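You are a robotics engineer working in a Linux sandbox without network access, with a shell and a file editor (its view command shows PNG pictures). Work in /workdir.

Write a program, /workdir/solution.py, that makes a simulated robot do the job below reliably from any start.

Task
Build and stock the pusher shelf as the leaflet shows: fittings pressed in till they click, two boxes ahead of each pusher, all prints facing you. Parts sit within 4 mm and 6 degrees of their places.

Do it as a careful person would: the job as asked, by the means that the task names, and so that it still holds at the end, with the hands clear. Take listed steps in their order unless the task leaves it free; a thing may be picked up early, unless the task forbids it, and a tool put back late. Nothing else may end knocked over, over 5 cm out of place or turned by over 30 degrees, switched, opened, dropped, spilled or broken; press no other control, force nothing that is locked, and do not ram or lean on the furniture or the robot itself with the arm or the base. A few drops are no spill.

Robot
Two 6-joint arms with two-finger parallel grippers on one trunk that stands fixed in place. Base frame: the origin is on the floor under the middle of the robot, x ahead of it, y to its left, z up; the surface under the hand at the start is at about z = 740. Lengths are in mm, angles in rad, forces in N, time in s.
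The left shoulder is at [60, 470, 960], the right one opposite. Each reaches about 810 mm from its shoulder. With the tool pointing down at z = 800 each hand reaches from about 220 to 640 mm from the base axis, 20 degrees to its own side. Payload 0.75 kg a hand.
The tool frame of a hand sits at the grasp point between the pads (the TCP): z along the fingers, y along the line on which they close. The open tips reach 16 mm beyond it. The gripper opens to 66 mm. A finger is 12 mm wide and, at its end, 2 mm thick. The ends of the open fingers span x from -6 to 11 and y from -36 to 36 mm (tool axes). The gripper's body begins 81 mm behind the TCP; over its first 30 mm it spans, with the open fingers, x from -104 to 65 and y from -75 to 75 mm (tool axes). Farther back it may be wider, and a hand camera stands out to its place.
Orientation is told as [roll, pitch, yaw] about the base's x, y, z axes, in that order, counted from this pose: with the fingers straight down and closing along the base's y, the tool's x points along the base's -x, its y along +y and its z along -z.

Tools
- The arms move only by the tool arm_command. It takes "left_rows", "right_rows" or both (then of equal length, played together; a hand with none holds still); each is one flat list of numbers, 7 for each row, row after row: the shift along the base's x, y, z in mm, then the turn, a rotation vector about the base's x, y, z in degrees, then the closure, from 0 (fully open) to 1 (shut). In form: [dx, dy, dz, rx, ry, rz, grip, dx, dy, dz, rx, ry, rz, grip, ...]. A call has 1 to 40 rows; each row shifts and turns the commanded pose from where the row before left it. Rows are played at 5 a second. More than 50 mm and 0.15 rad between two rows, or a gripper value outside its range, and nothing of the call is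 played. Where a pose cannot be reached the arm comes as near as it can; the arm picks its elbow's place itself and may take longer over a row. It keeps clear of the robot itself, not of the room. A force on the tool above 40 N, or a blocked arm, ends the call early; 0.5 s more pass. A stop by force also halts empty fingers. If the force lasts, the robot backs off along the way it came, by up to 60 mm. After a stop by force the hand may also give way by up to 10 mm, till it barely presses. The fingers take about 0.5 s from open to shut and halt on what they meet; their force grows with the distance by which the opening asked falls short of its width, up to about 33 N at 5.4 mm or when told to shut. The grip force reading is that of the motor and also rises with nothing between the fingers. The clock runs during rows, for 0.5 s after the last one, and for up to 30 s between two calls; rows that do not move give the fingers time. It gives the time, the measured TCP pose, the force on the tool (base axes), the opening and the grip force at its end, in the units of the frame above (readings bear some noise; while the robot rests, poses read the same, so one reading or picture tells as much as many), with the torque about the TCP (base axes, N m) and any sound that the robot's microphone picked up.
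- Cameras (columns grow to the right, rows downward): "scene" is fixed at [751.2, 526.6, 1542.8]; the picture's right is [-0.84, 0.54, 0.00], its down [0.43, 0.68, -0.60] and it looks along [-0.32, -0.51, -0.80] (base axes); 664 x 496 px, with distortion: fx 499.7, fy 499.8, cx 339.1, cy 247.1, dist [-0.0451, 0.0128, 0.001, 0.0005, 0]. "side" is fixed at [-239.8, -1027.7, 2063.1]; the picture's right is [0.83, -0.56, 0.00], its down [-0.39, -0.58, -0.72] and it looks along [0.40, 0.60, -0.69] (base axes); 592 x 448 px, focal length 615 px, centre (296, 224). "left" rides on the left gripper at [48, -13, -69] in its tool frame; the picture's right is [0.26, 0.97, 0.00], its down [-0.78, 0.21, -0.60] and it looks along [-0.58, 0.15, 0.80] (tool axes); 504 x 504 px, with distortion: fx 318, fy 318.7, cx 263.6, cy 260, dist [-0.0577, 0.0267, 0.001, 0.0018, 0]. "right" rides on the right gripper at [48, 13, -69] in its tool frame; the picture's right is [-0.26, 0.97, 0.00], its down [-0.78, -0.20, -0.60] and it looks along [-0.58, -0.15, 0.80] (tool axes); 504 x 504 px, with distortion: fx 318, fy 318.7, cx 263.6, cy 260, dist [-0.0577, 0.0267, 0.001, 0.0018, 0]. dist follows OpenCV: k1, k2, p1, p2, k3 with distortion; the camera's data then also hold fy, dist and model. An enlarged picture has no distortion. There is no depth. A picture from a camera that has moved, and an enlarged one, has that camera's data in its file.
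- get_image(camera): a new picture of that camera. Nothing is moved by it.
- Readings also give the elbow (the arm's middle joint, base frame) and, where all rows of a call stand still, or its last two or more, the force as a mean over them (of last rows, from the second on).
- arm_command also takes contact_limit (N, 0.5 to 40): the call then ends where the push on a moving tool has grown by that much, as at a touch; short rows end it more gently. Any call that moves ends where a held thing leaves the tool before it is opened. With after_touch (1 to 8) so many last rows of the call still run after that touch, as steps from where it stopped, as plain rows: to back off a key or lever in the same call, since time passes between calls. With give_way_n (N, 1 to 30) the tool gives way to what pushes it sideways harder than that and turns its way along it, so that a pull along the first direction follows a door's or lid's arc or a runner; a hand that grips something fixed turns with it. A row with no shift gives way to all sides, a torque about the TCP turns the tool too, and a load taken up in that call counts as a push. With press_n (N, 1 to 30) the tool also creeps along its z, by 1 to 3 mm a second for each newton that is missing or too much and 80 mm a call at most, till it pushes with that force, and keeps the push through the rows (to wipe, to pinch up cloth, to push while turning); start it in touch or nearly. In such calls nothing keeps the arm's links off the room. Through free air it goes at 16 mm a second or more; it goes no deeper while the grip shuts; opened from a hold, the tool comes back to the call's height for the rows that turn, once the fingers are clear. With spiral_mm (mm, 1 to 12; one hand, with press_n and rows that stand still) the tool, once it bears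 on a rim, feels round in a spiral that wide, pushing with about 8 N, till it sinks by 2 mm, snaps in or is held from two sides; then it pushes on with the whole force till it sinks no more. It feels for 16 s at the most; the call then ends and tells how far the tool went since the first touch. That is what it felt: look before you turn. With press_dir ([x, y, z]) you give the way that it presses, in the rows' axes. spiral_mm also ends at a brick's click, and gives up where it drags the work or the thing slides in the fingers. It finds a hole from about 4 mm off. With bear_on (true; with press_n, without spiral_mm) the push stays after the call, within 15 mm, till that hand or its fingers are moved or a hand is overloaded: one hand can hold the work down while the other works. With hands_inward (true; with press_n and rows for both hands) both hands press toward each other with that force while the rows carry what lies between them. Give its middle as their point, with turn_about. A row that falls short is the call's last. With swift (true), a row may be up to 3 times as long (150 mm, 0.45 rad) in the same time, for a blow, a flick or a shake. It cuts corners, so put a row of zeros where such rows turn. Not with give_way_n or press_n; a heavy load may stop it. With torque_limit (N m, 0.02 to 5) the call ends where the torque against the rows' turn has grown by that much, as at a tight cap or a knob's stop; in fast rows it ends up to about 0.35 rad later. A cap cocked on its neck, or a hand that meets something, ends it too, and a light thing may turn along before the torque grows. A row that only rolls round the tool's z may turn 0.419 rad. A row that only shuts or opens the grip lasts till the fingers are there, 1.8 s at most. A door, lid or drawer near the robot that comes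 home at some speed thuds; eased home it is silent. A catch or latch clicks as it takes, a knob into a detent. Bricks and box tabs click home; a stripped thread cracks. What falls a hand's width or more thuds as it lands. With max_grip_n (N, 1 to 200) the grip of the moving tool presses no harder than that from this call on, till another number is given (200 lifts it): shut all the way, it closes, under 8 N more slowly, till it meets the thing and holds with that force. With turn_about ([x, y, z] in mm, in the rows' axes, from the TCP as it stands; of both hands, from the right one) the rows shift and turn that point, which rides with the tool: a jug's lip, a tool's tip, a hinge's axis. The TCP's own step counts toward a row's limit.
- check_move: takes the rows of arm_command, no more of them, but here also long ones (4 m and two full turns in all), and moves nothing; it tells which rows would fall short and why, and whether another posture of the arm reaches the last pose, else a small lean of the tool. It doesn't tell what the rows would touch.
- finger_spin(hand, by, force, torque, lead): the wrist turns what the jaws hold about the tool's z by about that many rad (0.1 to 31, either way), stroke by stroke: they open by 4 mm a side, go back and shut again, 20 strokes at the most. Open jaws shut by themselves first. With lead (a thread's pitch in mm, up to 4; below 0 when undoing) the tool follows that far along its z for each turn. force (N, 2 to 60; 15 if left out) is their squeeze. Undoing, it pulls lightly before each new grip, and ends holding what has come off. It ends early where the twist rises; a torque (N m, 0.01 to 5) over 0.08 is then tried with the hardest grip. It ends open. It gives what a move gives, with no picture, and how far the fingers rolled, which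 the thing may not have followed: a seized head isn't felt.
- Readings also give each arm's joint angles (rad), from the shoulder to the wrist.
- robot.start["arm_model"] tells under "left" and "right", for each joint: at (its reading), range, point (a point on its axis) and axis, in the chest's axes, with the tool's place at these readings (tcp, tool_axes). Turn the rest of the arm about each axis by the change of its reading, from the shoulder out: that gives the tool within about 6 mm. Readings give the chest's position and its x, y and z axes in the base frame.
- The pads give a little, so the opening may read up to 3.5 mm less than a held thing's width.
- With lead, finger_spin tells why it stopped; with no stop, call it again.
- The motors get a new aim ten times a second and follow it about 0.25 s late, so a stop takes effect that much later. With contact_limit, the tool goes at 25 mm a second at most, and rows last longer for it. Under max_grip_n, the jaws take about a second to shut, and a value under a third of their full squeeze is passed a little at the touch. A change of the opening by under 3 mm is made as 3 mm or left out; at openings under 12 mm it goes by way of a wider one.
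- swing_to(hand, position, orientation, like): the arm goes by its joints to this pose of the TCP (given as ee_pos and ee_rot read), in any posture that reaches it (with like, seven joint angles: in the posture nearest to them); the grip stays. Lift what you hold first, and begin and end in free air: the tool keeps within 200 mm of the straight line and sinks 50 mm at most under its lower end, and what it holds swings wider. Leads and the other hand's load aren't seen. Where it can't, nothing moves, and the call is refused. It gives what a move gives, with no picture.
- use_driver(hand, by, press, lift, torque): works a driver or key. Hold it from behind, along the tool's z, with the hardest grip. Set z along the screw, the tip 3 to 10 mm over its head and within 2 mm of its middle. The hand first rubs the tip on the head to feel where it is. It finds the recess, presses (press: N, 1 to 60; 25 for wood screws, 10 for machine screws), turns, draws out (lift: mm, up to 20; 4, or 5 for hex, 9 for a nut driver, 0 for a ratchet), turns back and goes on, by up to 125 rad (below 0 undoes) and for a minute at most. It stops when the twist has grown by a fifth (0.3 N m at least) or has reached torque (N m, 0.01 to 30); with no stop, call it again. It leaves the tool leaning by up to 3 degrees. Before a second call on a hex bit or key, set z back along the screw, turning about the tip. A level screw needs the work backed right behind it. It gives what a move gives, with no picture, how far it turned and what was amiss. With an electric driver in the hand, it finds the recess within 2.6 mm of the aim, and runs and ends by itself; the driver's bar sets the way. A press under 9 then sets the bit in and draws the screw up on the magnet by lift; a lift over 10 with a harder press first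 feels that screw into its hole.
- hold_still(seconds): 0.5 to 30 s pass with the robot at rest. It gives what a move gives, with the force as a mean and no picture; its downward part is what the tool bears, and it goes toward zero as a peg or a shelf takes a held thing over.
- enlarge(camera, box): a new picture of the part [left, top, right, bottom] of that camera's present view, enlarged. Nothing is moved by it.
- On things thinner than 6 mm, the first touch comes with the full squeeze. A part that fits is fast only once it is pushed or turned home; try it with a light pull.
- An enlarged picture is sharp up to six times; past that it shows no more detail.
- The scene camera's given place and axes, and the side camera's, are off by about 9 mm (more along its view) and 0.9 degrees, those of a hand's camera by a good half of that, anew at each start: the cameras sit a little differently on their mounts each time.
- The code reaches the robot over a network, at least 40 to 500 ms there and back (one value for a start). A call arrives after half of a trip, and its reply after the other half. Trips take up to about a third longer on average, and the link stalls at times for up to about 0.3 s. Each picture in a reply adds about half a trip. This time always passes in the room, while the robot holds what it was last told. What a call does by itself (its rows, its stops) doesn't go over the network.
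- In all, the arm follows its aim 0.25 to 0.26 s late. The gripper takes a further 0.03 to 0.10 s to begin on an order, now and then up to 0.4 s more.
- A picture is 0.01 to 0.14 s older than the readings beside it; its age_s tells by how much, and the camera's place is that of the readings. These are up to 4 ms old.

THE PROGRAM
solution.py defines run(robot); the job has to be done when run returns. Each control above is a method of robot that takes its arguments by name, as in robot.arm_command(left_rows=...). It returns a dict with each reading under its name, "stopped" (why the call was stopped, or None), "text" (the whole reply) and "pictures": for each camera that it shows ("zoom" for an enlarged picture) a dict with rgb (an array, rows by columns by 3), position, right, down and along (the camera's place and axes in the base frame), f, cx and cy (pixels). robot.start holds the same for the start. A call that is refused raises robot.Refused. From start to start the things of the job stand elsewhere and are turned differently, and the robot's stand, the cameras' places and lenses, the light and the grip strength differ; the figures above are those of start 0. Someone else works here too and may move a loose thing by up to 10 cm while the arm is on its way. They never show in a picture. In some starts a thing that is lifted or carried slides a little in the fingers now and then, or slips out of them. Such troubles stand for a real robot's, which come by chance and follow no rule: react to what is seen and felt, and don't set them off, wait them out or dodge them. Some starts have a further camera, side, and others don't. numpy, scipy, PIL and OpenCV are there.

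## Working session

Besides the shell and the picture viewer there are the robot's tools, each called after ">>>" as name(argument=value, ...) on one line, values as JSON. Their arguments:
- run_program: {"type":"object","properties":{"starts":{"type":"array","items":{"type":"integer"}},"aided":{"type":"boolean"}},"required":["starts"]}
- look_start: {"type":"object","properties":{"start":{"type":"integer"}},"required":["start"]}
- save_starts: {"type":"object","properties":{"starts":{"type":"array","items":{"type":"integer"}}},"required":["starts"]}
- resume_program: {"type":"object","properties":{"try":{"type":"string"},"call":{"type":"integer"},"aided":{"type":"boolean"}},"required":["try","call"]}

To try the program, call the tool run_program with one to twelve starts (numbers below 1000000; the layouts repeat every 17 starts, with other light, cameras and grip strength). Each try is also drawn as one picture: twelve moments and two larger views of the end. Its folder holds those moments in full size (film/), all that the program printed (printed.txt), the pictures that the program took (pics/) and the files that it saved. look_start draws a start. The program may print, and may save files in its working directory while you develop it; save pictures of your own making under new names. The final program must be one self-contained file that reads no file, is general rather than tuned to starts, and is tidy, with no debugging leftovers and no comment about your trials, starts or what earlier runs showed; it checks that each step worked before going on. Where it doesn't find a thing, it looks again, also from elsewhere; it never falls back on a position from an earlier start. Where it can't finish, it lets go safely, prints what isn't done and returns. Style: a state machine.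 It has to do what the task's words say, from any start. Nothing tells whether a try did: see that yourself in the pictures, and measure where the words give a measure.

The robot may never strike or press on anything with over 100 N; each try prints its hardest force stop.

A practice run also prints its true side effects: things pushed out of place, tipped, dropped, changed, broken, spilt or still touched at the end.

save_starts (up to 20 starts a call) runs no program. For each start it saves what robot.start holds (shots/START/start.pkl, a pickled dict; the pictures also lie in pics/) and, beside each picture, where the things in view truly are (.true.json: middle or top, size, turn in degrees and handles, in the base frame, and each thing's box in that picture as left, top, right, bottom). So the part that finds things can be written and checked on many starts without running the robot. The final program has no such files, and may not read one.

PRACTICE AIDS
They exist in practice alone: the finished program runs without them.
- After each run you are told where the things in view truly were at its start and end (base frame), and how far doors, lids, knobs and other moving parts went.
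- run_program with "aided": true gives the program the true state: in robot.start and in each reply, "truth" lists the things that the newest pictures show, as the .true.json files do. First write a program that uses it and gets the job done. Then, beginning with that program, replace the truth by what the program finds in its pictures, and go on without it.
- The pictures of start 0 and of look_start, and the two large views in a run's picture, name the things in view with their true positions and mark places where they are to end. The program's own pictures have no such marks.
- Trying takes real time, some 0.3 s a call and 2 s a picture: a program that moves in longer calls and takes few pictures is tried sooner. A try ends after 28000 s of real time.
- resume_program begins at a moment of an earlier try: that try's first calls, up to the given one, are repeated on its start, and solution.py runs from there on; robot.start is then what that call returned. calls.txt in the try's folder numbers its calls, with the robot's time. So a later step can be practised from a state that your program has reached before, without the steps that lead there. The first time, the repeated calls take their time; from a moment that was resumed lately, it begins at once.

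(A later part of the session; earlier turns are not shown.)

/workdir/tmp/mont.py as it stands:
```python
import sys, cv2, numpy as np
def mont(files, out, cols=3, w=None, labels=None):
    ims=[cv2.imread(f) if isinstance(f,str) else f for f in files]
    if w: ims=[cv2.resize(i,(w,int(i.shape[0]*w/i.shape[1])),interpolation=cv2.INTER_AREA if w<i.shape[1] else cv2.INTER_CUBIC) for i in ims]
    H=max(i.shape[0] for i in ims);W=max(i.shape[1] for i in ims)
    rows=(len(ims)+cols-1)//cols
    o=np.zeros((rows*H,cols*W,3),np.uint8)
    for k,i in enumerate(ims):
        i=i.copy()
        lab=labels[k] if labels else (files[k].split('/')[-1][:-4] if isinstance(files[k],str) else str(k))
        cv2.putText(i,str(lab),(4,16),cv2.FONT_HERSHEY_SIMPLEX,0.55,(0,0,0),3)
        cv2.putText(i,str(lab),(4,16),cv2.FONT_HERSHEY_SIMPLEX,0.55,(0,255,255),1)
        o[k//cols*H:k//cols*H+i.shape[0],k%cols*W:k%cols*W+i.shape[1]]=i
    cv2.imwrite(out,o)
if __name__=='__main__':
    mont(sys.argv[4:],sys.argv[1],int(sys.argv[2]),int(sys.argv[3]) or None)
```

```bash
cd /workdir; cat src/g_job.py
```

```text
# --------------------------------------------------------------------------------------------------- job

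# How the helper best looks at a part that goes in: azimuth, elevation and distance.
OUTLOOKS = {"fence": (-65, 28, 300), "strip": (-55, 28, 300), "flag": (-50, 28, 330)}


class Job:
    """The state machine.  Each state is a method that does one step, checks it and gives the next state."""

    TROUBLES = 25

    def __init__(self, robot):
        self.link = Link(robot)
        self.arms = {side: Arm(self.link, side) for side in SIGN}
        self.world = World(self.arms)
        self.eyes = Eyes(self.link, self.world)
        self.builder, self.helper = self.arms[BUILDER], self.arms[HELPER]
        self.todo = list(STEPS)
        self.unread = []
        self.plan = self.focus = None
        self.troubles = self.retries = 0

    def run(self, state=None):
        state = state or self.calibrate
        while state:
            try:
                state = state()
            except Trouble as trouble:
                print(f"Trouble: {trouble}")
                self.troubles += 1
                state = self.recover if self.troubles < self.TROUBLES + 4 else self.report

    # -- moving about

    def move(self, arm, joints):
        """Takes an arm along a free route; the other arm makes room if it has nothing to hold."""
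        other = self.arms[OTHER[arm.side]]
        crowded = arm.blocks(joints).gap(other.blocks(), 40) < 40
        route = None if crowded and not other.load else self.world.route(arm, joints)
        if route is None and not other.load:
            self.send_home(other)
            route = self.world.route(arm, joints)
        if route is None:
            raise Trouble(f"the {arm.side} arm has no free way")
        arm.follow(route)

    def send_home(self, arm):
        if abs(arm.joints - HOME[arm.side]).max() > 0.1:
            route = self.world.route(arm, HOME[arm.side])
            if route is None:
                raise Trouble(f"the {arm.side} arm has no free way home")
            arm.follow(route)

    def hover(self, arm, tool, heights=(70, 95, 120, 150)):
        """Brings the tool to the least height above a pose at which all is clear, with the other arm out of the way."""
        other = self.arms[OTHER[arm.side]]
        if not other.load and arm.blocks(solve_joints(arm.side, tool)).gap(other.blocks(), 60) < 60:
            self.send_home(other)
        options = [solve_joints(arm.side, raised(arm.side, tool, height)) for height in heights]
        gaps = arm.blocks(np.array(options)).gap(self.world.obstacles(), 12)
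        self.move(arm, options[gaps.argmax()])

    def tour(self, viewpoints, centre=(0, 0), sides=SIGN):
        """Views from each of these viewpoints, about a centre, that the free arms can take."""
        views = []
        for arm in (self.arms[side] for side in sides if not self.arms[side].load):
            sign = SIGN[arm.side]
            arm.open_to(FULL_OPENING)
            for x, y, *angles in np.array(viewpoints) * [1, sign, sign, 1, 1, sign]:
                joints = self.world.viewpoint(arm, (centre[X] + x, centre[Y] + y, TABLE), *angles)
                if joints is not None:
                    self.move(arm, joints)
                    views.append(self.eyes.look(arm))
            self.send_home(arm)
        return views

    def missing(self, *kinds):
        """How many things of each kind are needed but not known."""
        needed = Counter(step.kind for step in self.todo if not kinds or step.kind in kinds)
        return needed - Counter(thing.kind for thing in self.world.things if thing not in self.world.seats)

    def varied(self, viewpoints):
        """After a trouble, things are looked at from other places than before."""
        return np.array(viewpoints) + self.world.random.normal(0, (25, 25, 15, 5, 15, 10), np.shape(viewpoints)) * (self.troubles > 0)

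    def note_prints(self, views, things):
        self.unread += [box for box in things if box.kind in BOX_LOOKS and read_prints(views, box, self.world.things) < 0.5]

    # -- states: getting to know the table

    def calibrate(self):
        """Finds each camera's place on its hand."""
        for arm in self.arms.values():
            arm.offsets = arm.usual_offsets = np.zeros(6)
            arm.rise(max(1040 - arm.tool[Z, 3], 1))
        for arm in self.arms.values():
            arm.follow([HOME[arm.side]])
        for arm in self.arms.values():
            arm.follow([solve_joints(arm.side, shift(560, 220 * SIGN[arm.side], 1050) @ turn(Y, -45 * DEG) @ TOOL_DOWN)])
            widths = {}
            for opening in (40, 16):
                arm.open_to(opening)
                widths[self.eyes.look(arm)] = arm.width
            if share(calibrate_mount(arm, widths)) < 0.4:
                raise Trouble(f"the {arm.side} camera does not show the fingers clearly")
        return self.survey

    def survey(self):
        """Calibrates the joints on the deck, and finds everything on the table."""
        world, eyes = self.world, self.eyes
        world.things = []
        views = self.tour(self.varied(TABLE_VIEWS))
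        sightings = sight_deck(views)
        if not sightings:
            raise Trouble("the deck is not to be seen")
        closer = self.tour(self.varied(DECK_VIEWS), np.median([pose[:2, 3] for pose in sightings.values()], 0))
        views += closer
        world.deck = calibrate_on_deck(self.arms, {**sightings, **sight_deck(closer)})
        world.things = [world.deck]
        eyes.recalibrate(views, (8, 5, 3, 3))
        eyes.find(views, {"stand": 1, **self.missing(*BOX_LOOKS)}, TABLE_REGION)
        eyes.recalibrate(views, (8, 5, 3, 3))
        world.stand = next((thing for thing in world.things if thing.kind == "stand"), None)
        if world.stand is None or self.missing(*BOX_LOOKS).total() > 1:
            world.stand = None
            raise Trouble("the stand and the boxes are not all to be seen")
        eyes.find_stand_parts(views)
        eyes.find(views, self.missing(), TABLE_REGION)
        corners = join([thing.hull for thing in world.things]).corners()[..., :2]
        world.bounds = np.array([corners.min((0, 1)) - [0, 15], corners.max((0, 1))])
        eyes.find_leaflet(views)
        self.note_prints(views, world.loose)
        return self.search if self.missing() else self.choose

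    def search(self):
        """Looks again: around the place where something went wrong, and then all over the table."""
        world, views, known = self.world, [], list(self.world.things)
        if self.focus is not None:
            views = self.tour(self.varied(CLOSE_VIEWS), self.focus, sorted(SIGN, key=lambda side: norm(SHOULDER[side][:2] - self.focus))[:1])
            self.eyes.audit(views)
            self.eyes.find(views, self.missing(), self.focus + [[-230], [230]], toppled=True)
        if self.missing() or self.focus is None:
            views += self.tour(self.varied(TABLE_VIEWS))
            self.eyes.audit(views)
            self.eyes.find(views, self.missing(), TABLE_REGION, toppled=True)
        self.note_prints(views, [thing for thing in world.things if thing not in known])
        self.focus = None
        return self.choose

    def read_box(self):
        """Looks squarely at both broad faces of a box whose front is in doubt."""
        box, views = self.plan.thing, []
        arm = self.arms[self.plan.legs[0].side]
        arm.open_to(FULL_OPENING)
        for normal in (box.pose[:3, Y], -box.pose[:3, Y]):
            points = box.middle + 16 * normal + np.outer((-20, 0, 20), box.pose[:3, Z])
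            joints = self.world.viewpoint(arm, box.middle, np.arctan2(normal[Y], normal[X]) / DEG + 180, 55, 260, points=points)
            if joints is not None and normal[Z] > -0.5:
                self.move(arm, joints)
                views.append(self.eyes.look(arm))
                self.eyes.confirm(views[-1:], box)
        read_prints(views, box, self.world.things)
        self.unread.remove(box)
        return self.choose

    # -- states: bringing a part

    def choose(self):
        world, self.plan, self.retries = self.world, None, 0
        if not self.todo or self.troubles >= self.TROUBLES:
            return self.park
        steps = [step for step in self.todo if step.stage == self.todo[0].stage]
        things = [thing for thing in world.loose if thing.kind == steps[0].kind]
        if not things:
            raise Trouble(f"no {steps[0].kind} is known")
        if world.deck_is_placed:
            self.plan = world.plan_part(steps, things)
        else:
            self.plan = world.plan_deck([step for step in self.todo if step.kind == "track"])
        if not self.plan:
            raise Trouble(f"there is no way to go on with the {steps[0].name}")
        return self.read_box if self.plan.thing in self.unread else self.reach

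    def reach(self):
        """Brings the fingers to their grip on the thing, looking twice on the way down."""
        thing, (side, grip, _) = self.plan.thing, self.plan.legs[0]
        arm = self.arms[side]

        def goal(height=0.0):
            return shift(z=height) @ (levelled(thing.pose @ grip.pose) if grip.width else thing.pose @ grip.pose)

        arm.open_to(max(grip.opening, 45))
        self.hover(arm, goal())
        self.eyes.confirm([self.eyes.look(arm)], thing, afresh=True)
        arm.open_to(grip.opening)
        arm.go_straight(goal(22))
        if grip.width:
            self.eyes.confirm([self.eyes.look(arm)], thing)
        arm.home_in(goal(20), tolerance=1.5, tries=2)
        arm.go_straight(goal(1.5), 8.0, tries=1)
        if norm(arm.home_in(goal(), tolerance=1.0, tries=3)) > 4:
            raise Trouble(f"the {side} hand does not get down to the {thing.kind}")
        return self.slide_deck if thing is self.world.deck else self.pick if grip.width else self.drag

    def pick(self):
        side, grip, _ = self.plan.legs[0]
        self.arms[side].take(self.plan.thing, grip)
        self.arms[side].rise(45)
        return self.next_leg()

    def next_leg(self):
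        return self.hand_over if len(self.plan.legs) > 1 else self.insert if self.plan.step else self.set_down

    def drag(self):
        """Draws a flat thing along the table under the fingertips."""
        thing, (side, _, poses) = self.plan.thing, self.plan.legs[0]
        arm = self.arms[side]
        arm.mark_slack()
        arm.push(6)
        arm.go_straight(poses[-1] @ invert(poses[0]) @ arm.tool, 10.0, tries=1)
        arm.ease()
        arm.rise(70)
        thing.pose = poses[-1]
        self.forget(thing)
        return self.search

    def slide_deck(self):
        """Slides and turns the deck in short moves, making up for how far it trails behind the fingers."""
        deck, (side, grip, poses) = self.world.deck, self.plan.legs[0]
        arm = self.arms[side]
        arm.open_to(0)
        if not grip.width - 4 < arm.width < grip.width + 4:
            raise Trouble(f"the {side} hand has missed the deck")
        arm.mark_slack()
        for pose in (*poses[2:-1:2], *[poses[-1]] * 4):
            if norm(difference(deck.pose, pose) * [1, 1, 0, 0, 0, 150]) < 6:
                continue
            lead = invert(deck.pose) @ arm.tool @ shift(*TIP) @ invert(grip.pose @ shift(*TIP))
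            tips = apply(invert(deck.pose) @ arm.tool, TIP)
            if abs(yaw_of(lead)) > 28 * DEG or norm(tips - apply(grip.pose, TIP)) > 20:
                break
            before = arm.tool
            arm.go_straight(pose @ shift(*tips[:2]) @ turn(Z, yaw_of(lead)) @ shift(*-apply(grip.pose, TIP)[:2]) @ grip.pose, 10.0, tries=1)
            moved = arm.tool @ invert(before) @ deck.pose
            self.world.set_local_poses({deck: on_table(*moved[:2, 3], yaw_of(moved))})
            views = [self.eyes.look(arm)]
            freedoms = {**self.eyes.landmarks(views, deck), deck: ON_TABLE * [1.5, 1.5, 0, 0, 0, 3]}
            if self.eyes.measure(views, freedoms, (40, *FAR))[deck] < FOUND:
                break
        arm.ease()
        arm.let_go(grip.opening - grip.width)
        arm.rise(75)
        deck.moves += 1
        self.eyes.confirm([self.eyes.look(arm)], deck, afresh=True)
        return self.choose

    def hand_over(self):
        thing, (giving, taking, *rest) = self.plan.thing, self.plan.legs
        giver, taker = self.arms[giving.side], self.arms[taking.side]

        def goal(distance):
            return thing.pose @ taking.grip.pose @ shift(z=-distance)

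        self.move(giver, solve_joints(giver.side, giving.target @ giving.grip.pose))
        taker.open_to(taking.grip.opening)
        self.move(taker, solve_joints(taker.side, goal(65)))
        self.eyes.confirm([self.eyes.look(taker), self.eyes.look(giver)], thing, afresh=True)
        taker.go_straight(goal(22))
        taker.home_in(goal(22), tolerance=1.5, tries=2)
        taker.go_straight(goal(0), 10.0, tries=1)
        taker.home_in(goal(0), tolerance=1.2, tries=2)
        taker.take(thing, taking.grip)
        self.plan = self.plan._replace(legs=[taking, *rest])
        giver.let_go(16)
        giver.go_straight(giver.tool @ shift(z=-giving.grip.opening - 25), tries=1)
        return self.next_leg()

    def set_down(self):
        thing, (side, _, target) = self.plan.thing, self.plan.legs[0]
        arm = self.arms[side]

        def goal(height):
            return shift(z=height) @ target @ invert(arm.load.pose)

        self.hover(arm, goal(0), (40, 70, 100))
        self.eyes.confirm([self.eyes.look(arm)], thing, afresh=True)
        arm.go_straight(goal(12))
        arm.home_in(goal(10), tolerance=1.5, tries=2)
        arm.go_straight(goal(0), 6.0, tries=1)
        arm.home_in(goal(-0.5), tolerance=1.0, tries=1)
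        arm.let_go(12)
        thing.pose, thing.moves = on_table(*thing.pose[:2, 3], 0) @ shift(*-target[:2, 3], -TABLE) @ target, thing.moves + 1
        arm.rise(75)
        self.eyes.confirm([self.eyes.look(arm)], thing, afresh=True)
        return self.choose

    # -- states: building a part in

    def post_helper(self, thing, poses):
        """Puts the helper's camera where it sees the foot of a thing that is about to take these poses."""
        world = self.world
        corners = thing.shape.hull[:1].at(poses[-1]).corners()[0]
        points = corners[corners[:, Z].argsort()[:4]] + [0, 0, 14]
        tools = poses[[0, -1]] @ invert(thing.pose) @ self.builder.tool
        builder = join([arm_blocks(BUILDER, joints, self.builder.width) for joints in solve_joints(BUILDER, tools)])
        self.helper.open_to(FULL_OPENING)
        joints = world.viewpoint(self.helper, points.mean(0), *OUTLOOKS.get(thing.kind, (-60, 35, 300)), points=points, also=builder)
        if joints is None:
            raise Trouble(f"the place of the {thing.kind} cannot be watched")
        self.move(self.helper, joints)

    def sight(self, thing, afresh=False):
        """Measures a thing against the deck with both cameras; gives its pose in the deck's frame."""
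        views = [self.eyes.look(self.builder), self.eyes.look(self.helper, (thing.middle + thing.pose[:3, 3]) / 2)]
        if afresh:
            self.eyes.measure(views, self.eyes.landmarks(views, self.world.deck), FAR)
            self.eyes.catch(views, thing)
        self.eyes.confirm(views, self.world.deck)
        return invert(self.world.deck.pose) @ thing.pose

    def line_up(self, thing, pose, tolerance):
        """Brings the held thing to a pose over the deck, by sight."""
        arm = self.builder
        for _ in range(4):
            goal = self.world.deck.pose @ pose @ invert(arm.load.pose)
            gap = difference(arm.tool, goal)
            if norm(gap[:3]) > 6 or norm(gap[3:5]) > 0.8 * DEG:
                arm.go_straight(shift(z=2) @ goal, 10.0, tries=1)
            arm.home_in(goal, arm.load.pose[:3, 3], 0.7 * tolerance)
            error = difference(self.sight(thing), pose)
            if abs(error * [1, 1, 0.5, 40, 40, 70]).max() < tolerance:
                break

    def insert(self):
        thing, step, arm = self.plan.thing, self.plan.step, self.builder
        high, low, home = ways = way_in(step) @ invert(step.seat) @ self.plan.legs[0].target
        self.move(arm, solve_joints(BUILDER, self.world.deck.pose @ high @ invert(arm.load.pose)))
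        self.post_helper(thing, self.world.deck.pose @ ways)
        self.sight(thing, afresh=True)
        if thing.kind in BOX_LOOKS:
            self.line_up(thing, high, 1.5)
            return self.stock
        for attempt in range(6):
            self.line_up(thing, low, 0.6)
            clicks, point = self.link.clicks, arm.load.pose[:3, 3]
            arm.mark_slack()
            arm.go_straight(shift(z=home[Z, 3] - low[Z, 3] + 2 * (thing.kind == "track")) @ arm.tool, 3.0, tries=1)
            if attempt >= 3:
                arm.send([np.zeros(6)], press_n=10, spiral_mm=4, press_dir=[0, 0, -1])
            else:
                arm.press(28 if thing.kind in ("divider", "fence") else 5 if thing.kind == "track" else 10, point)
            arm.ease()
            depth = thing.shape.hull[:1].at(self.sight(thing)).corners()[0, ::2, Z].max() - step.seat[Z, 3]
            if self.link.clicks > clicks or depth < {"track": 4, "strip": 2.5, "flag": 2.5}.get(thing.kind, 0):
                arm.let_go(7)
                self.world.seat(thing, self.plan.legs[0].target)
                arm.rise(60)
                return self.step_done if self.link.clicks > clicks or thing.kind not in CLICKING else self.press_home
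            arm.rise(low[Z, 3] - home[Z, 3] + 3)
        raise Trouble(f"the {step.name} does not go in")

    def stock(self):
        """Pushes the pusher back with the box, and lowers the box behind the fence."""
        thing, arm, world = self.plan.thing, self.builder, self.world
        _, back, down = way_in(self.plan.step)
        ahead = [box for box in world.seats if box.kind == thing.kind]
        arm.go_straight(world.deck.pose @ back @ invert(arm.load.pose), 6.0, tries=1)
        for box in ahead:
            world.seat(box, shift(y=28) @ self.plan.step.seat)
        self.line_up(thing, back, 1.5)
        arm.mark_slack()
        arm.go_straight(world.deck.pose @ down @ invert(arm.load.pose), 6.0, tries=1)
        if (invert(world.deck.pose) @ thing.pose)[Z, 3] > down[Z, 3] + 9:
            raise Trouble(f"the {self.plan.step.name} does not go down")
        arm.let_go(8)
        world.seat(thing, self.plan.step.seat)
        arm.rise(45)
        return self.press_home if ahead else self.step_done

    def press_home(self):
        """Presses a track till it clicks, or a box till it stands on its track, with the shut fingertips."""
        thing, arm = self.plan.thing, self.builder
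        point = (0, 0, 10) if thing.kind == "track" else (0, 0, 82)
        grip = self.world.touch(BUILDER, thing, point)
        if grip.merit < UNFIT / 2:
            raise Trouble(f"the {thing.kind} cannot be reached to press it")
        arm.open_to(0)
        self.move(arm, solve_joints(BUILDER, raised(BUILDER, thing.pose @ grip.pose, 60 if thing.kind == "track" else 35)))
        arm.go_straight(shift(z=22) @ thing.pose @ grip.pose, 10.0)
        arm.home_in(shift(z=20) @ thing.pose @ grip.pose, tolerance=1.5, tries=2)
        clicks = self.link.clicks
        arm.mark_slack()
        arm.go_straight(thing.pose @ grip.pose, 5.0, tries=1)
        arm.press(30 if thing.kind == "track" else 6)
        arm.ease()
        arm.rise(60)
        if thing.kind == "track" and self.link.clicks == clicks:
            raise Trouble(f"the {self.plan.step.name} does not click")
        return self.step_done

    def step_done(self):
        self.todo.remove(self.plan.step)
        print(f"The {self.plan.step.name} is in.")
        return self.choose

    # -- states: after a trouble, and at the end

    def forget(self, thing):
        """Strikes a part whose place is in doubt off the list; the search begins where it was last."""
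        self.focus = thing.middle[:2]
        if thing in self.world.loose:
            self.world.things.remove(thing)

    def recover(self):
        """Draws the hands back; a part that is still held is tried again, and then put down."""
        world = self.world
        for arm in self.arms.values():
            if not arm.holding:
                arm.let_go(10)
        for arm in sorted(self.arms.values(), key=lambda arm: arm.holding):
            near = join([thing.hull for thing in world.things if world.holders.get(thing) is not arm]) + TABLE_TOP
            if arm.blocks().gap(near, 25) < 25:
                arm.go_straight(raised(arm.side, arm.tool, 50) if arm.load else arm.tool @ shift(z=-65), tries=1)
        if world.stand is None:
            return self.calibrate if self.troubles < 4 else self.report
        for thing, arm in world.holders.items():
            self.retries += 1
            if self.retries > 2 or self.troubles >= self.TROUBLES:
                self.plan = world.plan_put_down(arm)
            return self.next_leg()
        if self.plan:
            self.forget(self.plan.thing)
        return self.search if self.troubles < self.TROUBLES else self.park

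    def park(self):
        for arm in self.arms.values():
            self.send_home(arm)
        return self.report

    def report(self):
        print("Not done: " + ", ".join(step.name for step in self.todo) if self.todo else "The shelf is built and stocked.")
        return None


def run(robot):
    Job(robot).run()
```

```bash
cd /workdir; cat dev/log.py dev/lib.py dev/brief.py; ls dev runs | head -120
```

```text
import pickle as _pickle, time as _time, traceback as _tb, io as _io, base64 as _b64, sys as _sys
np.set_printoptions(suppress=True, precision=1, linewidth=200)
class _P(_pickle.Pickler):
    def persistent_id(s, o):
        if isinstance(o, type) and globals().get(o.__name__) is o and o.__name__ not in ('Counter',): return 'c:' + o.__name__
        if isinstance(o, Link): return 'link'
        if isinstance(o, Shape): return 's:' + [k for k, v in SHAPES.items() if v is o][0]
def _dumps(job):
    f = _io.BytesIO(); _P(f).dump(dict(job.__dict__, clicks=job.link.clicks)); return f.getvalue()
def _loads(job, data):
    class U(_pickle.Unpickler):
        def persistent_load(s, i): return job.link if i == 'link' else globals()[i[2:]] if i[0] == 'c' else SHAPES[i[2:]]
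    job.__dict__.update(U(_io.BytesIO(data)).load()); job.link.clicks = job.__dict__.pop('clicks')
class _Logger:
    def __init__(s, robot, n=0):
        s.r = robot; s.start = robot.start; s.Refused = robot.Refused; s.n = n; s.f = open('calls.pkl', 'wb'); s.t = 0
        s.put(('start', {'n': n}, robot.start))
    def put(s, item):
        name, kw, r = item; r = dict(r)
        if 'pictures' in r:
            r['pictures'] = {k: dict(p, rgb=cv2.imencode('.png', p['rgb'])[1]) for k, p in r['pictures'].items() if name in ('start', 'get_image', 'enlarge')}
        _pickle.dump((name, kw, r), s.f); s.f.flush()
    def __getattr__(s, name):
        def f(**kw):
            r = getattr(s.r, name)(**kw); s.n += 1; s.put((name, kw, r)); s.t = r.get('time', s.t)
            if r.get('heard'): _say('      heard', r['heard'])
            return r
        return f
_LOG = [None, None]
def _say(*a, **k):
    if _LOG[0]: print(*a, **k, file=_LOG[0], flush=True)
def _wrap(cls, name, before=None, after=None):
    inner = getattr(cls, name)
    def f(s, *a, **kw):
        t = _time.process_time(); b = before and before(s, *a, **kw)
        try: r = inner(s, *a, **kw)
        except Trouble as e:
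            if cls is Job: _say('  TROUBLE in', name, e)
            raise
        if after: after(s, r, b, _time.process_time() - t, *a, **kw)
        return r
    f.__name__ = name; setattr(cls, name, f)
def _n(): return getattr(_LOG[1], 'n', 0)
def _state(name):
    def before(job):
        p = job.plan; d = ''
        if name == 'reach': d = '%s %s score %.0f at %s legs %s' % (p.thing.kind, p.step and p.step.name, p.score, p.thing.middle, [(l.side, l.grip.width, round(float(np.arccos(-l.grip.pose[2, 2].clip(-1, 1)) / DEG))) for l in p.legs])
        _say('[%d t=%.0f] %s %s' % (_n(), getattr(_LOG[1], 't', 0), name, d))
        if isinstance(_LOG[1], _Logger):
            with open('states.pkl', 'ab') as f: _pickle.dump((_n(), name, _dumps(job)), f)
    def after(job, r, b, t):
        if name == 'survey':
            for th in job.world.things: _say('    ', th.kind, th.middle, round(yaw_of(th.pose) / DEG), 'UNREAD' * (th in job.unread))
            _say('     offsets', [a.offsets / DEG for a in job.arms.values()], 'cpu %.0f' % t)
    _wrap(Job, name, before, after)
for _s in 'calibrate survey choose reach pick drag slide_deck hand_over set_down insert stock press_home step_done search recover read_box inspect report park'.split():
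    if hasattr(Job, _s): _state(_s)
def _m0(e, views, fr, reaches):
    return {t: t.pose for t in fr}
def _m1(e, r, b, t, views, fr, reaches):
    first = next(iter(fr)); held = [a for a in e.arms.values() if a.load]
    d = difference(b[first], first.pose)
    if len(fr) == 1 and reaches is FAR: return _say('      try %d' % (100 * r[first]), d[:3], end='')
    _say('    %d measure %s d=%s' % (_n(), ' '.join('%s%d' % (k.kind[:2], 100 * v) for k, v in r.items()), d * [1, 1, 1, 57, 57, 57]), 'drift', *[((e.arms[v.side].offsets - e.arms[v.side].usual_offsets) * 1e3).round().astype(int) for v in views],
         *['hand %s' % (difference(np.eye(4), shift(*-TIP) @ a.load.pose @ a.load.grip.pose @ shift(*TIP)) * [1, 1, 1, 57, 57, 57]) for a in held], '%.1fs' % t)
_wrap(Eyes, 'measure', _m0, _m1)
_wrap(Job, 'sight', None, lambda j, r, b, t, th, *a, **k: _say('      sight', difference(j.plan.legs[-1].target, r) * [1, 1, 1, 57, 57, 57]))
_wrap(Arm, 'home_in', lambda s, *a, **k: _n(), lambda s, r, b, t, *a, **k: _say('    %d home_in %d moves left %s' % (_n(), _n() - b, r)))
_wrap(Arm, 'push', None, lambda s, r, b, t, *a, **k: _say('    %d push F %s tip %s' % (_n(), s.reading('contact_force'), apply(s.tool, TIP))))
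_wrap(Arm, 'ease', None, lambda s, r, b, t, *a, **k: _say('    %d ease F %s tip %s' % (_n(), s.reading('contact_force'), apply(s.tool, TIP))))
_wrap(Arm, 'take', None, lambda s, r, b, t, *a, **k: _say('    %d take width %.1f tip %s' % (_n(), s.width, apply(s.tool, TIP))))
_RESUME = None
_STOP = None
def run(robot):
    _LOG[0] = open('log.txt', 'w'); _LOG[1] = _Logger(robot, _RESUME[0] if _RESUME else 0)
    job = Job(_LOG[1]); state = None
    if _STOP: _STOP(job)
    if _RESUME:
        job.link.readings.update(_RESUME[4]); _LOG[1].start = _RESUME[3]; job.link.readings.update(robot.start)
        _loads(job, _RESUME[2]); state = getattr(job, _RESUME[1])
    try: job.run(state)
    except Exception: _say(_tb.format_exc()); print(_tb.format_exc()[-600:])
    _say('END', _n(), _LOG[1].t)
import sys,pickle,glob,json,os,time
sys.path.insert(0,'/workdir/tmp')
from mont import mont
for _f in sorted(glob.glob('/workdir/src/*.py')): exec(compile(open(_f).read(),_f,'exec'))
np.set_printoptions(suppress=True,precision=2,linewidth=170)
def rundir(run): return run if os.path.isdir(run) else sorted(glob.glob(f'/workdir/runs/*{run}')+glob.glob(f'/workdir/runs/{run}_*'))[-1]
def states(run):
    f=open(rundir(run)+'/states.pkl','rb');out=[]
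    while True:
        try: out.append(pickle.load(f))
        except Exception: return out
def start_no(run): return int(rundir(run).split('start')[-1].split('_')[0])
def first_start(run):
    for d in sorted(glob.glob(f'/workdir/runs/*_start{start_no(run)}'))[::-1]:
        if os.path.exists(d+'/calls.pkl'):
            n,kw,r=pickle.load(open(d+'/calls.pkl','rb'))
            if not kw.get('n'):
                for p in r['pictures'].values(): p['rgb']=cv2.imdecode(p['rgb'],1)
                return r
class Pic(dict):
    def __getitem__(s,k):
        v=dict.__getitem__(s,k)
        return cv2.imdecode(v,1) if k=='rgb' and v.ndim<3 else v
def calls(run):
    run=rundir(run)
    f=open(run+'/calls.pkl','rb');out=[]
    while True:
        try: n,kw,r=pickle.load(f)
        except Exception: return out
        if 'pictures' in r: r['pictures']={k:Pic(p) for k,p in r['pictures'].items()}
        out.append((n,kw,r))
def bgr(rgb,g=0.75): return (255*(rgb[:,:,::-1]/255.)**g).astype(np.uint8)
def truths(st):
    out={}
    for f in glob.glob(f'/workdir/shots/{st}/pics/*.true.json'):
        for t in json.load(open(f))['things']: out[t['name'],tuple(t['centre'])]=t
    return list(out.values())
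class FakeRobot:
    def __init__(s,start): s.start=start
def replay(run):
    """yields (index, name, kw, reply, link, arms) with the link's readings kept up to date"""
    C=calls(run);link=Link(FakeRobot(C[0][2]));arms={s:Arm(link,s) for s in SIGN}
    for i,(n,kw,r) in enumerate(C):
        link.readings.update(r);yield i,n,kw,r,link,arms
KIND={'deck':'deck','track':'track','divider':'divider','fence':'fence','strip':'strip','eye':'teal','neck':'purple','hand':'orange'}
def true_thing(t):
    kind=[v for k,v in KIND.items() if k in t['name']][0];c=t['centre'];R=turn(Z,t['yaw']*DEG)
    if kind=='divider' and t['tilt']>45: P=shift(*c)@R@turn(Y,98.4*DEG)@shift(z=-22)
    elif kind=='track': P=shift(c[0],c[1],t['foot_top_z'][0])@R
    else: P=shift(*c)@R@shift(z=-t['size'][2]/2)
    return Thing(kind,P)
def overlay(v,things,k=1,around=(),mask=False):
    im=cv2.resize(bgr(v.image),None,fx=k,fy=k,interpolation=cv2.INTER_CUBIC)
    if mask:
        m=cv2.resize(v.free,None,fx=k,fy=k,interpolation=cv2.INTER_NEAREST);cs,_=cv2.findContours(m,cv2.RETR_LIST,cv2.CHAIN_APPROX_SIMPLE);cv2.drawContours(im,cs,-1,(255,0,255),1)
    scene=join([t.parts for t in (*things,*around)])+TABLE_TOP+v.others
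    for t in things:
        a,b,st=t.outline(v,scene)
        for a,b,s in zip(v.project(apply(t.pose,a)),v.project(apply(t.pose,b)),norm(st)):
            a,b=(a+.5)*k-.5,(b+.5)*k-.5
            cv2.line(im,tuple(((a*.8+b*.2)*16).astype(int)),tuple(((b*.8+a*.2)*16).astype(int)),(0,255,0) if s>.4 else (0,0,255),1,cv2.LINE_AA,4)
    return im
def load_survey():
    O=pickle.load(open('/workdir/tmp/survey.pkl','rb'));R={}
    for st,(V,D) in O.items():
        L=[]
        for d in V:
            v=View.__new__(View);v.__dict__.update(d);v.image=v.image.astype(np.float32);L.append(v)
        R[st]=(L,D)
    return R
def centre(t): return t.hull.corners().mean((0,1))
def err(t,T):
    c=[u for u in T if u.kind==t.kind]
    if not c: return None
    u=min(c,key=lambda u:norm(centre(u)-centre(t)));d=difference(u.pose,t.pose);a=norm(d[3:])
    if t.kind in BOX_LOOKS or t.kind in('divider','fence'): a=min(a,norm(difference(u.pose@turn(Z,np.pi),t.pose)[3:]))
    return centre(t)-centre(u),a/DEG
def crop(v,t,around=(),k=3,size=300,plain=False):
    im=overlay(v,[] if plain else [t],k,around);p=v.project(t.hull.corners().reshape(-1,3));c=(p.min(0)+p.max(0))/2*k;r=(p.max(0)-p.min(0)).max()/2*k+16
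    return cv2.resize(cv2.getRectSubPix(im,(int(2*r),int(2*r)),tuple(map(float,c))),(size,size),interpolation=cv2.INTER_AREA)
def align(K,T):
    """moves the true things into the frame of the found ones"""
    A=[];B=[]
    for k in K:
        c=[u for u in T if u.kind==k.kind]
        if c:
            u=min(c,key=lambda u:norm(centre(u)-centre(k)))
            if norm(centre(u)-centre(k))<25: A.append(centre(u)[:2]);B.append(centre(k)[:2])
    A,B=np.array(A),np.array(B);a,b=A-A.mean(0),B-B.mean(0);th=np.arctan2((a[:,0]*b[:,1]-a[:,1]*b[:,0]).sum(),(a*b).sum())
    G=shift(*B.mean(0))@turn(Z,th)@shift(*-A.mean(0))
    for t in T: t.pose=G@t.pose
    return G
COL={'teal':(160,160,0),'purple':(200,0,130),'orange':(0,130,255),'deck':(0,0,0),'track':(100,100,100),'divider':(255,120,0),'fence':(0,160,0),'strip':(0,0,255),'stand':(0,160,220),'flag':(0,200,200),'leaflet':(180,180,180)}
def top(things,k=0.36,extra=()):
    im=np.full((int(700*k),int(1100*k),3),255,np.uint8);px=lambda P:np.c_[(550-P[:,1])*k,(880-P[:,0])*k].astype(np.int32)
    for h in SHOULDER: cv2.circle(im,tuple(map(int,px(SHOULDER[h][None])[0])),int(600*k),(220,220,220),1)
    for B,c in [(t.hull,COL[t.kind]) for t in things]+[(b,(0,0,255)) for b in extra]:
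        for C in B.corners(): cv2.polylines(im,[cv2.convexHull(px(C))],True,c,1,cv2.LINE_AA)
    for t in things:
        if t.kind=='deck': cv2.polylines(im,[px(apply(t.pose,[(-114,-85,0),(114,-85,0)]))],True,(0,0,0),2,cv2.LINE_AA)
    cv2.rectangle(im,(0,0),(im.shape[1]-1,im.shape[0]-1),(0,0,0))
    return im
exec(open('/workdir/dev/log.py').read().replace('def run(robot)','def dev_run(robot)'))
class Replayer:
    """plays the logged replies back, from a call number on"""
    Refused=ZeroDivisionError
    def __init__(s,run,n=None):
        s.C=calls(run);s.n0=s.C[0][1].get('n',0);s.n=s.n0 if n is None else n;s.start=first_start(run);s.t=0
    def readings(s):
        rd={}
        for c in s.C[:s.n-s.n0+1]: rd.update(c[2])
        return rd
    def __getattr__(s,name):
        def f(**kw):
            s.n+=1
            if s.n-s.n0>=len(s.C): raise StopIteration
            c=s.C[s.n-s.n0]
            if c[0]!=name: raise StopIteration(f'diverged at {s.n}: {name} vs {c[0]}')
            return c[2]
        return f
def job_at(run,n,name=None):
    """job as it was at the start of the last state begun at or before call n; returns job, state"""
    S=[s for s in states(run) if s[0]<=n and (name is None or s[1]==name)][-1];R=Replayer(run,S[0]);job=Job(R);job.link.readings.update(R.readings());_loads(job,S[2]);_LOG[1]=R
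    return job,getattr(job,S[1])
def load_sv(st):
    V,K=pickle.load(open(f'/workdir/tmp/sv{st}.pkl','rb'));L=[]
    for d in V:
        v=View.__new__(View);v.__dict__.update(d);v.image=v.image.astype(np.float32);v.others=NOTHING;L.append(v)
    return L,[Thing(*k) for k in K]

def upto(run,n,name=None,nth=1):
    """replays the state that holds call n up to the nth measure made at or after call n; returns job, views, freedoms, reaches"""
    job,st=job_at(run,n-1,name);inner=job.eyes.measure;box=[]
    def measure(views,fr,reaches):
        if job.link.robot.n>=n:
            box.append((views,fr,reaches))
            if len(box)==nth: raise StopIteration
        return inner(views,fr,reaches)
    job.eyes.measure=measure
    try: st()
    except StopIteration as e:
        if not box: print('stopped early',e,job.link.robot.n)
    del job.eyes.measure
    return (job,*box[-1])
def show(job,views,things=None,k=1,out='tmp/a.png'):
    things=things or [t for t in job.world.things if t.kind!='leaflet']
    cv2.imwrite('/workdir/'+out,np.hstack([overlay(v,things,k,[t for t in job.world.things if t not in things]) for v in views]))
def film(run,a,b,size=250,cols=5,out='tmp/a.png',step=1):
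    C=calls(run);n0=C[0][1].get('n',0);ims=[]
    for i in range(a,min(b+1,n0+len(C))):
        for k,p in C[i-n0][2].get('pictures',{}).items():
            im=cv2.resize(bgr(p['rgb']),(size,size),interpolation=cv2.INTER_AREA);cv2.putText(im,str(i),(3,14),0,.5,(0,0,255),1);ims.append(im)
    ims=ims[::step];ims+=[ims[0]*0]*(-len(ims)%cols);cv2.imwrite('/workdir/'+out,np.vstack([np.hstack(ims[i:i+cols]) for i in range(0,len(ims),cols)]))
import sys,re
# brief.py RUN [from call] [to call] [level]
import glob
d=sorted(glob.glob(f'/workdir/runs/*{sys.argv[1]}'))[-1];a=int(sys.argv[2]) if len(sys.argv)>2 else 0;b=int(sys.argv[3]) if len(sys.argv)>3 else 1e9;lv=int(sys.argv[4]) if len(sys.argv)>4 else 0
n=0;out=''
sq=lambda s:re.sub(r'\[ ','[',re.sub(r' +',' ',s.strip())).replace('-0. ','0 ').replace('. ',' ').replace('.]',']').replace(' ]',']')
for l in open(d+'/log.txt'):
    m=re.match(r'\[(\d+) t=|.*? (\d+) (measure|home_in|push|ease|take)',l)
    if m: n=int(m.group(1) or m.group(2))
    if not a<=n<=b: continue
    if l[0]=='[':
        w=l.split()
        if w[2] in('choose','step_done'): continue
        out+=('\n'+sq(re.sub(r'at \[.*?\] legs ','',l)).replace("'",'') if w[2]=='reach' else '\n'*(lv>0)+' %s:%s'%(w[0][1:],w[2]))
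    elif 'TROUBLE in sight' in l: pass
    elif 'TROUBLE' in l: out+=' !!'+sq(l)[11:70]
    elif 'heard' in l: out+=' '+l.split()[-1].upper()
    elif l.startswith(('END','Trace','  File')) or 'Error' in l: out+='\n'+l.strip()
    elif lv>=1:
        if 'sight' in l: out+=' S'+sq(l)[6:]
        elif ' home_in' in l: out+=' h'+l.split()[2]+(sq(l[l.index('['):]) if lv>1 else '')
        elif ' push' in l: out+=' P%.0f@%.1f'%(float(l.split(']')[0].split()[-1]),float(l.replace(']','').split()[-1])-740)
        elif ' take' in l: out+=' '+sq(l)
        elif lv>=2 and 'measure' in l: out+='\n   '+sq(l)[:200]
print(out)
dev:
brief.py
chk.py
collect.py
ed.py
lib.py
log.py
moves.py
t1.py
t2.py
t3.py
t4.py
t5.py
t6.py
t7.py
t8.py
t9.py
tplan.py
why.py

runs:
002_start0
003_start0
004_start0
005_start0
005_start10
005_start13
005_start2
006_start13
007_start13
008_start13
009_start13
010_start0
011_start0
012_start0
013_start13
014_start13
015_start0
016_start0
017_start0
018_start0
019_start0
020_start0
021_start0
022_start2
023_start0
024_start0
025_start0
026_start0
027_start0
028_start0
029_start0
030_start0
031_start0
032_start0
033_start0
034_start0
035_start0
036_start0
037_start0
038_start0
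039_start0
039_start1
039_start2
039_start3
039_start4
039_start5
039_start6
039_start7
039_start8
040_start0
040_start1
040_start2
040_start3
040_start4
040_start5
040_start6
040_start7
040_start8
041_start0
041_start2
041_start4
041_start6
042_start0
042_start2
042_start4
```

```bash
cd /workdir; python3 dev/brief.py 042_start2 0 1500 1 | cut -c1-900 | head -120
```

```text
 0:calibrate
 14:survey
[64 t=123] reach track None score 35 [(right, 30, 0)] h1 h2
 73:pick 74 take width 28.8 tip [513.2 -258.3 742.4]
 75:set_down h2 h1
[86 t=186] reach track None score 13 [(right, 3.5, 15)] h2 h2
 98:pick 99 take width 2.8 tip [667 -369.5 786.7]
 100:set_down h1 h1
[110 t=225] reach deck None score 3 [(right, 41, 8)] h2 h2
 121:slide_deck
[136 t=264] reach deck None score 7 [(right, 41, 0)] !!reach the right arm cannot reach that far
 139:recover
 140:search
[148 t=287] reach deck None score 4 [(right, 41, 0)] h2 h3
 160:slide_deck
[173 t=320] reach deck None score 5 [(right, 41, 0)] h1 h1
 182:slide_deck
[209 t=371] reach deck None score 18 [(right, 41, 0)] h0 h1
 216:slide_deck
[229 t=396] reach track right track score 32 [(right, 30, 0)] h1 h0
 236:pick 237 take width 28.8 tip [569.4 -380.7 743.6]
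 238:insert S[2.3 5.2 28.1 -1.1 -4.4 0.4] h7 S[0.9 -0.7 7.7 0 -0.2 0] h7 S[-0.2 -0.9 11.6 0.1 0.2 -0.1] h7 S[0.3 -1 8.8 -0.2 0.1 -0.1] h4 S[-0.2 0.2 7.7 0 0.2 -0.2] P10@17.5 S[0.1 0.7 2.9 0.5 -0.3 -0.4]
 283:press_home h2 P11@21.7 P13@21.7 P16@21.5 SNAP P20@20.7
[296 t=499] reach track middle track score 27 [(right, 30, 0)] h2 h1
 306:pick 307 take width 28.8 tip [355.8 -413.1 743.3]
 308:insert S[-3.7 -4.1 11.5 0.7 -3.3 1.7] h7 S[0 -0.8 8.4 -0.8 0.5 -0.1] h7 S[0.1 0.7 5.4 0.5 -0.2 -0.2] h7 S[1.7 -2.1 5.8 -0.3 -0.3 0.1] h7 S[1.4 0.2 7.8 -0.2 -0.1 0] P9@17.8 S[-0.2 1.7 6.1 1.2 0 -0.5] h7 S[1.4 -1.5 8.1 0.2 -0.3 -0.1] h7 S[2 -2.8 7.3 -0.7 -1 0.1] h7 S[0 0 7.4 0.1 0.2 -0.1] P6@17.6 S[0.4 -0.4 3.4 0.2 0.1 0.5]
 393:press_home h2 P6@22.7 P12@22.3 P16@22.2 SNAP P18@21.2
[406 t=651] reach track left track score 18 [(right, 30, 15)] h2 h1
 415:pick 416 take width 28.8 tip [550.9 -270.4 744.9]
 417:insert S[-2.3 3.5 25.2 1.1 -1.7 -0.2] h7 S[-3.1 2.5 9.3 0.6 0.5 0] h7 S[2.7 0.3 9.6 0 -0.4 -0.5] h7 S[-0.3 -0.1 8.1 0.3 -0.3 0.4] P6@19.1 P13@18.9 S[0.1 -0.6 3.4 -0.1 -0.6 0.4]
 459:press_home h0 P6@23.8 P9@23.5 P14@23.3 P18@22.9 SNAP P21@22.2
[471 t=752] reach divider None score 19 [(left, 2.4, 15)] h1 h3
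 482:pick 483 take width 1.8 tip [467.4 217 769.3]
 484:set_down h2 h1
[496 t=795] reach divider divider 4 score 35 [(right, 2.4, 0)] h1 h1
 507:pick 508 take width 1.8 tip [278.2 -124.4 769.8]
 509:insert S[-2.3 3.3 44.4 -0.1 -3.5 -0.2] h7 S[-1.1 0.8 8.8 0.3 0.2 -0.2] h6 S[0.1 0.6 8.6 0.1 -0.3 0.1] P7@41.8 P11@41.6 P16@41.4 SNAP P17@40.4 S[0.3 0.3 0 0 -0.5 0.2]
[542 t=870] reach divider divider 1 score 15 [(left, 44, 90), (right, 2.4, 30)] h2 h3
 553:pick 554 take width 43.2 tip [293.7 140.1 740.8]
 555:hand_over !!hand_over the right arm has no free way
 557:recover
 558:hand_over !!hand_over the right arm has no free way
 560:recover
 561:hand_over !!hand_over the right arm has no free way
 563:recover
 564:set_down h1 h1
[573 t=927] reach divider divider 1 score 15 [(left, 44, 90), (right, 2.4, 30)] h2 h3
 584:pick 585 take width 43.2 tip [336.4 107.1 741.8]
 586:hand_over !!hand_over the right arm has no free way
 588:recover
 589:hand_over !!hand_over the right arm has no free way
 591:recover
 592:hand_over !!hand_over the right arm has no free way
 594:recover
 595:set_down h1 h0
[603 t=978] reach divider divider 1 score 15 [(left, 44, 90), (right, 2.4, 30)] h0 h3
 612:pick 613 take width 43.2 tip [298.1 96.7 741.4]
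 614:hand_over !!hand_over the right arm has no free way
 616:recover
 617:hand_over !!hand_over the right arm has no free way
 619:recover
 620:hand_over !!hand_over the right arm has no free way
 622:recover
 623:set_down h1 h1
[632 t=1029] reach divider divider 1 score 15 [(left, 44, 90), (right, 2.4, 30)] h2 h3
 643:pick 644 take width 43.0 tip [303.5 100.6 741.3]
 645:hand_over !!hand_over the right arm has no free way
 647:recover
 648:hand_over !!hand_over the right arm has no free way
 650:recover
 651:hand_over !!hand_over the right arm has no free way
 653:recover
 654:set_down h1 h1
[663 t=1083] reach divider divider 1 score 15 [(left, 44, 90), (right, 2.4, 30)] h2 h3
 674:pick 675 take width 43.0 tip [312.2 97.5 741.1]
 676:hand_over !!hand_over the right arm has no free way
 678:recover
 679:hand_over h1 h2 691 take width 3.0 tip [366.7 -61.8 937.1]
 693:insert S[2.5 -6.1 46.6 -3.8 -1.2 1.5] h7 S[0.7 -0.2 4.6 2.2 -0.2 -0.4] h5 S[0 0.6 8 -0.1 -0.6 0.3] P10@42.9 P12@42.9 P16@42.7 SNAP P19@41.8 S[0 0.4 0.2 0.1 -0.1 -0.1]
[728 t=1201] reach divider None score 22 [(left, 2.4, 23)] h2 h3
 741:pick 742 take width 1.8 tip [594.7 120.7 770.2]
 743:set_down h2 h1
[755 t=1252] reach divider divider 3 score 32 [(right, 2.4, 8)] h1 h1
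 765:pick 766 take width 1.8 tip [288.1 -17.1 769.6]
 767:insert S[-0.5 0.9 51.8 0.6 -3.1 -0.2] h7 S[0.5 0.2 8.7 -0.3 -0.3 -0.1] P6@41.8 P11@41.5 SNAP P14@40.4 S[0.2 0.4 0 0 -0.5 0]
[791 t=1316] reach divider None score 16 [(left, 2.4, 38)] h1 h1
 801:pick 802 take width 1.8 tip [625.5 77.1 770.9]
 803:set_down h2 h1
[814 t=1351] reach divider divider 2 score 25 [(right, 2.4, 23)] h2 h3
 828:pick 829 take width 1.8 tip [345 92.9 770.3]
 830:insert S[-2.5 2.4 70.9 0.8 0.8 0.8] h7 S[-1 -0.2 8.8 -0.4 0.2 0] h4 S[-0.6 0.2 8.6 -0.4 -0.1 0.3] h7 S[-1.3 2.9 8.5 -0.7 0.1 -0.4] h7 S[-2.2 -0.9 8.1 0.8 -0.2 0.5] P6@45.3 P9@41.6 P12@41.4 P14@41.1 SNAP P18@40.4 S[0.1 -3.9 0 -0.3 -0.8 -0.2]
[880 t=1445] reach fence fence score 34 [(right, 4, 0)] h1 h2
 891:pick 892 take width 3.0 tip [382.9 -57.3 783.7]
 893:insert S[-3.9 3.2 53.7 0.1 1.9 -0.9] h4 S[0.4 -0.4 12.9 -0.2 -0.1 -0.1] P17@51.8 P20@51.7 P26@51.6 P13@47.7 SNAP P25@41.9 S[0 0.1 0.8 0.3 -0.4 -0.3]
[915 t=1504] reach teal first teal box score 31 [(right, 28, 8)] h2 h2
 927:pick 928 take width 26.2 tip [486.5 -354.8 805.3]
 929:insert S[9.1 -30.4 42 -3.1 -4.8 0.3] h7 S[0.2 -29.4 46.5 0.1 -0.4 -0.2]
 944:stock h7 S[1.1 3.5 43.6 0.6 0 0.5] !!stock the first teal box does not go down
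 956:recover
 957:insert S[-5.1 -33.7 58.8 -1.2 1.1 -0.2] h2 S[0.9 -31 45.9 0 0.3 -0.2]
 966:stock h1 S[0.1 5.3 45.2 0.7 -0.2 0.7] h1 S[0.4 4.1 45.2 0.2 -0.3 0.3]
[976 t=1598] reach teal None score 17 [(left, 48, 30)] h2 h3
 987:pick 988 take width 46.0 tip [683.8 230.4 797.3]
 989:set_down h2 h1
[1000 t=1638] reach teal second teal box score 29 [(right, 28, 0)] h2 h3
 1013:pick 1014 take width 26.2 tip [288.3 40.6 803.4]
 1015:insert S[4.1 -45.5 62 -2.7 -4.7 -0.1] h1 S[1.3 -38.9 46 -0.4 -0.3 0.3]
 1024:stock h7 S[-0.4 5 46.9 0.9 0.1 -0.1] h2 S[0 3.6 46.6 -0.2 -0.2 0.1]
 1042:press_home h2 P8@102.9
[1051 t=1724] reach purple first purple box score 35 [(right, 28, 0)] h1 h1
 1060:pick 1061 take width 26.5 tip [360.4 -286.9 804.3]
 1062:insert S[1.9 -26.5 40.4 1.6 -0.2 1.4] h5 S[0.2 -28 46.6 1.5 -0.3 -1.4] h5 S[1.9 -28 45.3 0.9 -0.9 -1.6] h5 S[1.1 -28.7 45.6 0.7 -0.6 -1.8] h7 S[2.1 -33.3 46 -1.3 0 1.2]
 1100:stock h2 S[-2.4 -1.2 44.1 -3.7 0.6 -0.2] h1 S[-0.3 2.7 46.5 0.4 0.4 1.1]
[1112 t=1808] reach purple None score 31 [(left, 28, 0)] h1 h3
 1123:pick 1124 take width 26.5 tip [327 232.1 807.5]
 1125:set_down h1 h1
[1135 t=1844] reach purple second purple box score 35 [(right, 28, 0)] h0 h3
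 1147:pick 1148 take width 26.2 tip [292.5 22 804]
 1149:insert S[2.9 -37.2 53 0.2 2.2 0] h7 S[2.3 -38.7 45.3 0.1 -2.1 0] h0 S[-1.6 -39.4 46.2 -0.1 1.3 0.1] h5 S[1.5 -39.3 44.4 -0.3 -1.3 0.1] h4 S[-0.3 -38.4 45.9 0.2 0.8 0.1]
```

```bash
cd /workdir; ls runs/042_start2 runs/042_start2/film | head -40; nproc; free -g
```

```text
runs/042_start2:
calls.pkl
calls.txt
film
film.png
log.txt
pics
printed.txt
solution.py
states.pkl

runs/042_start2/film:
00_0s.png
01_56s.png
02_118s.png
03_259s.png
04_398s.png
05_616s.png
06_889s.png
07_1094s.png
08_1351s.png
09_1752s.png
10_2157s.png
11_2583s.png
2
               total        used        free      shared  buff/cache   available
Mem:               3           0           3           0           0           3
Swap:              0           0           0
```

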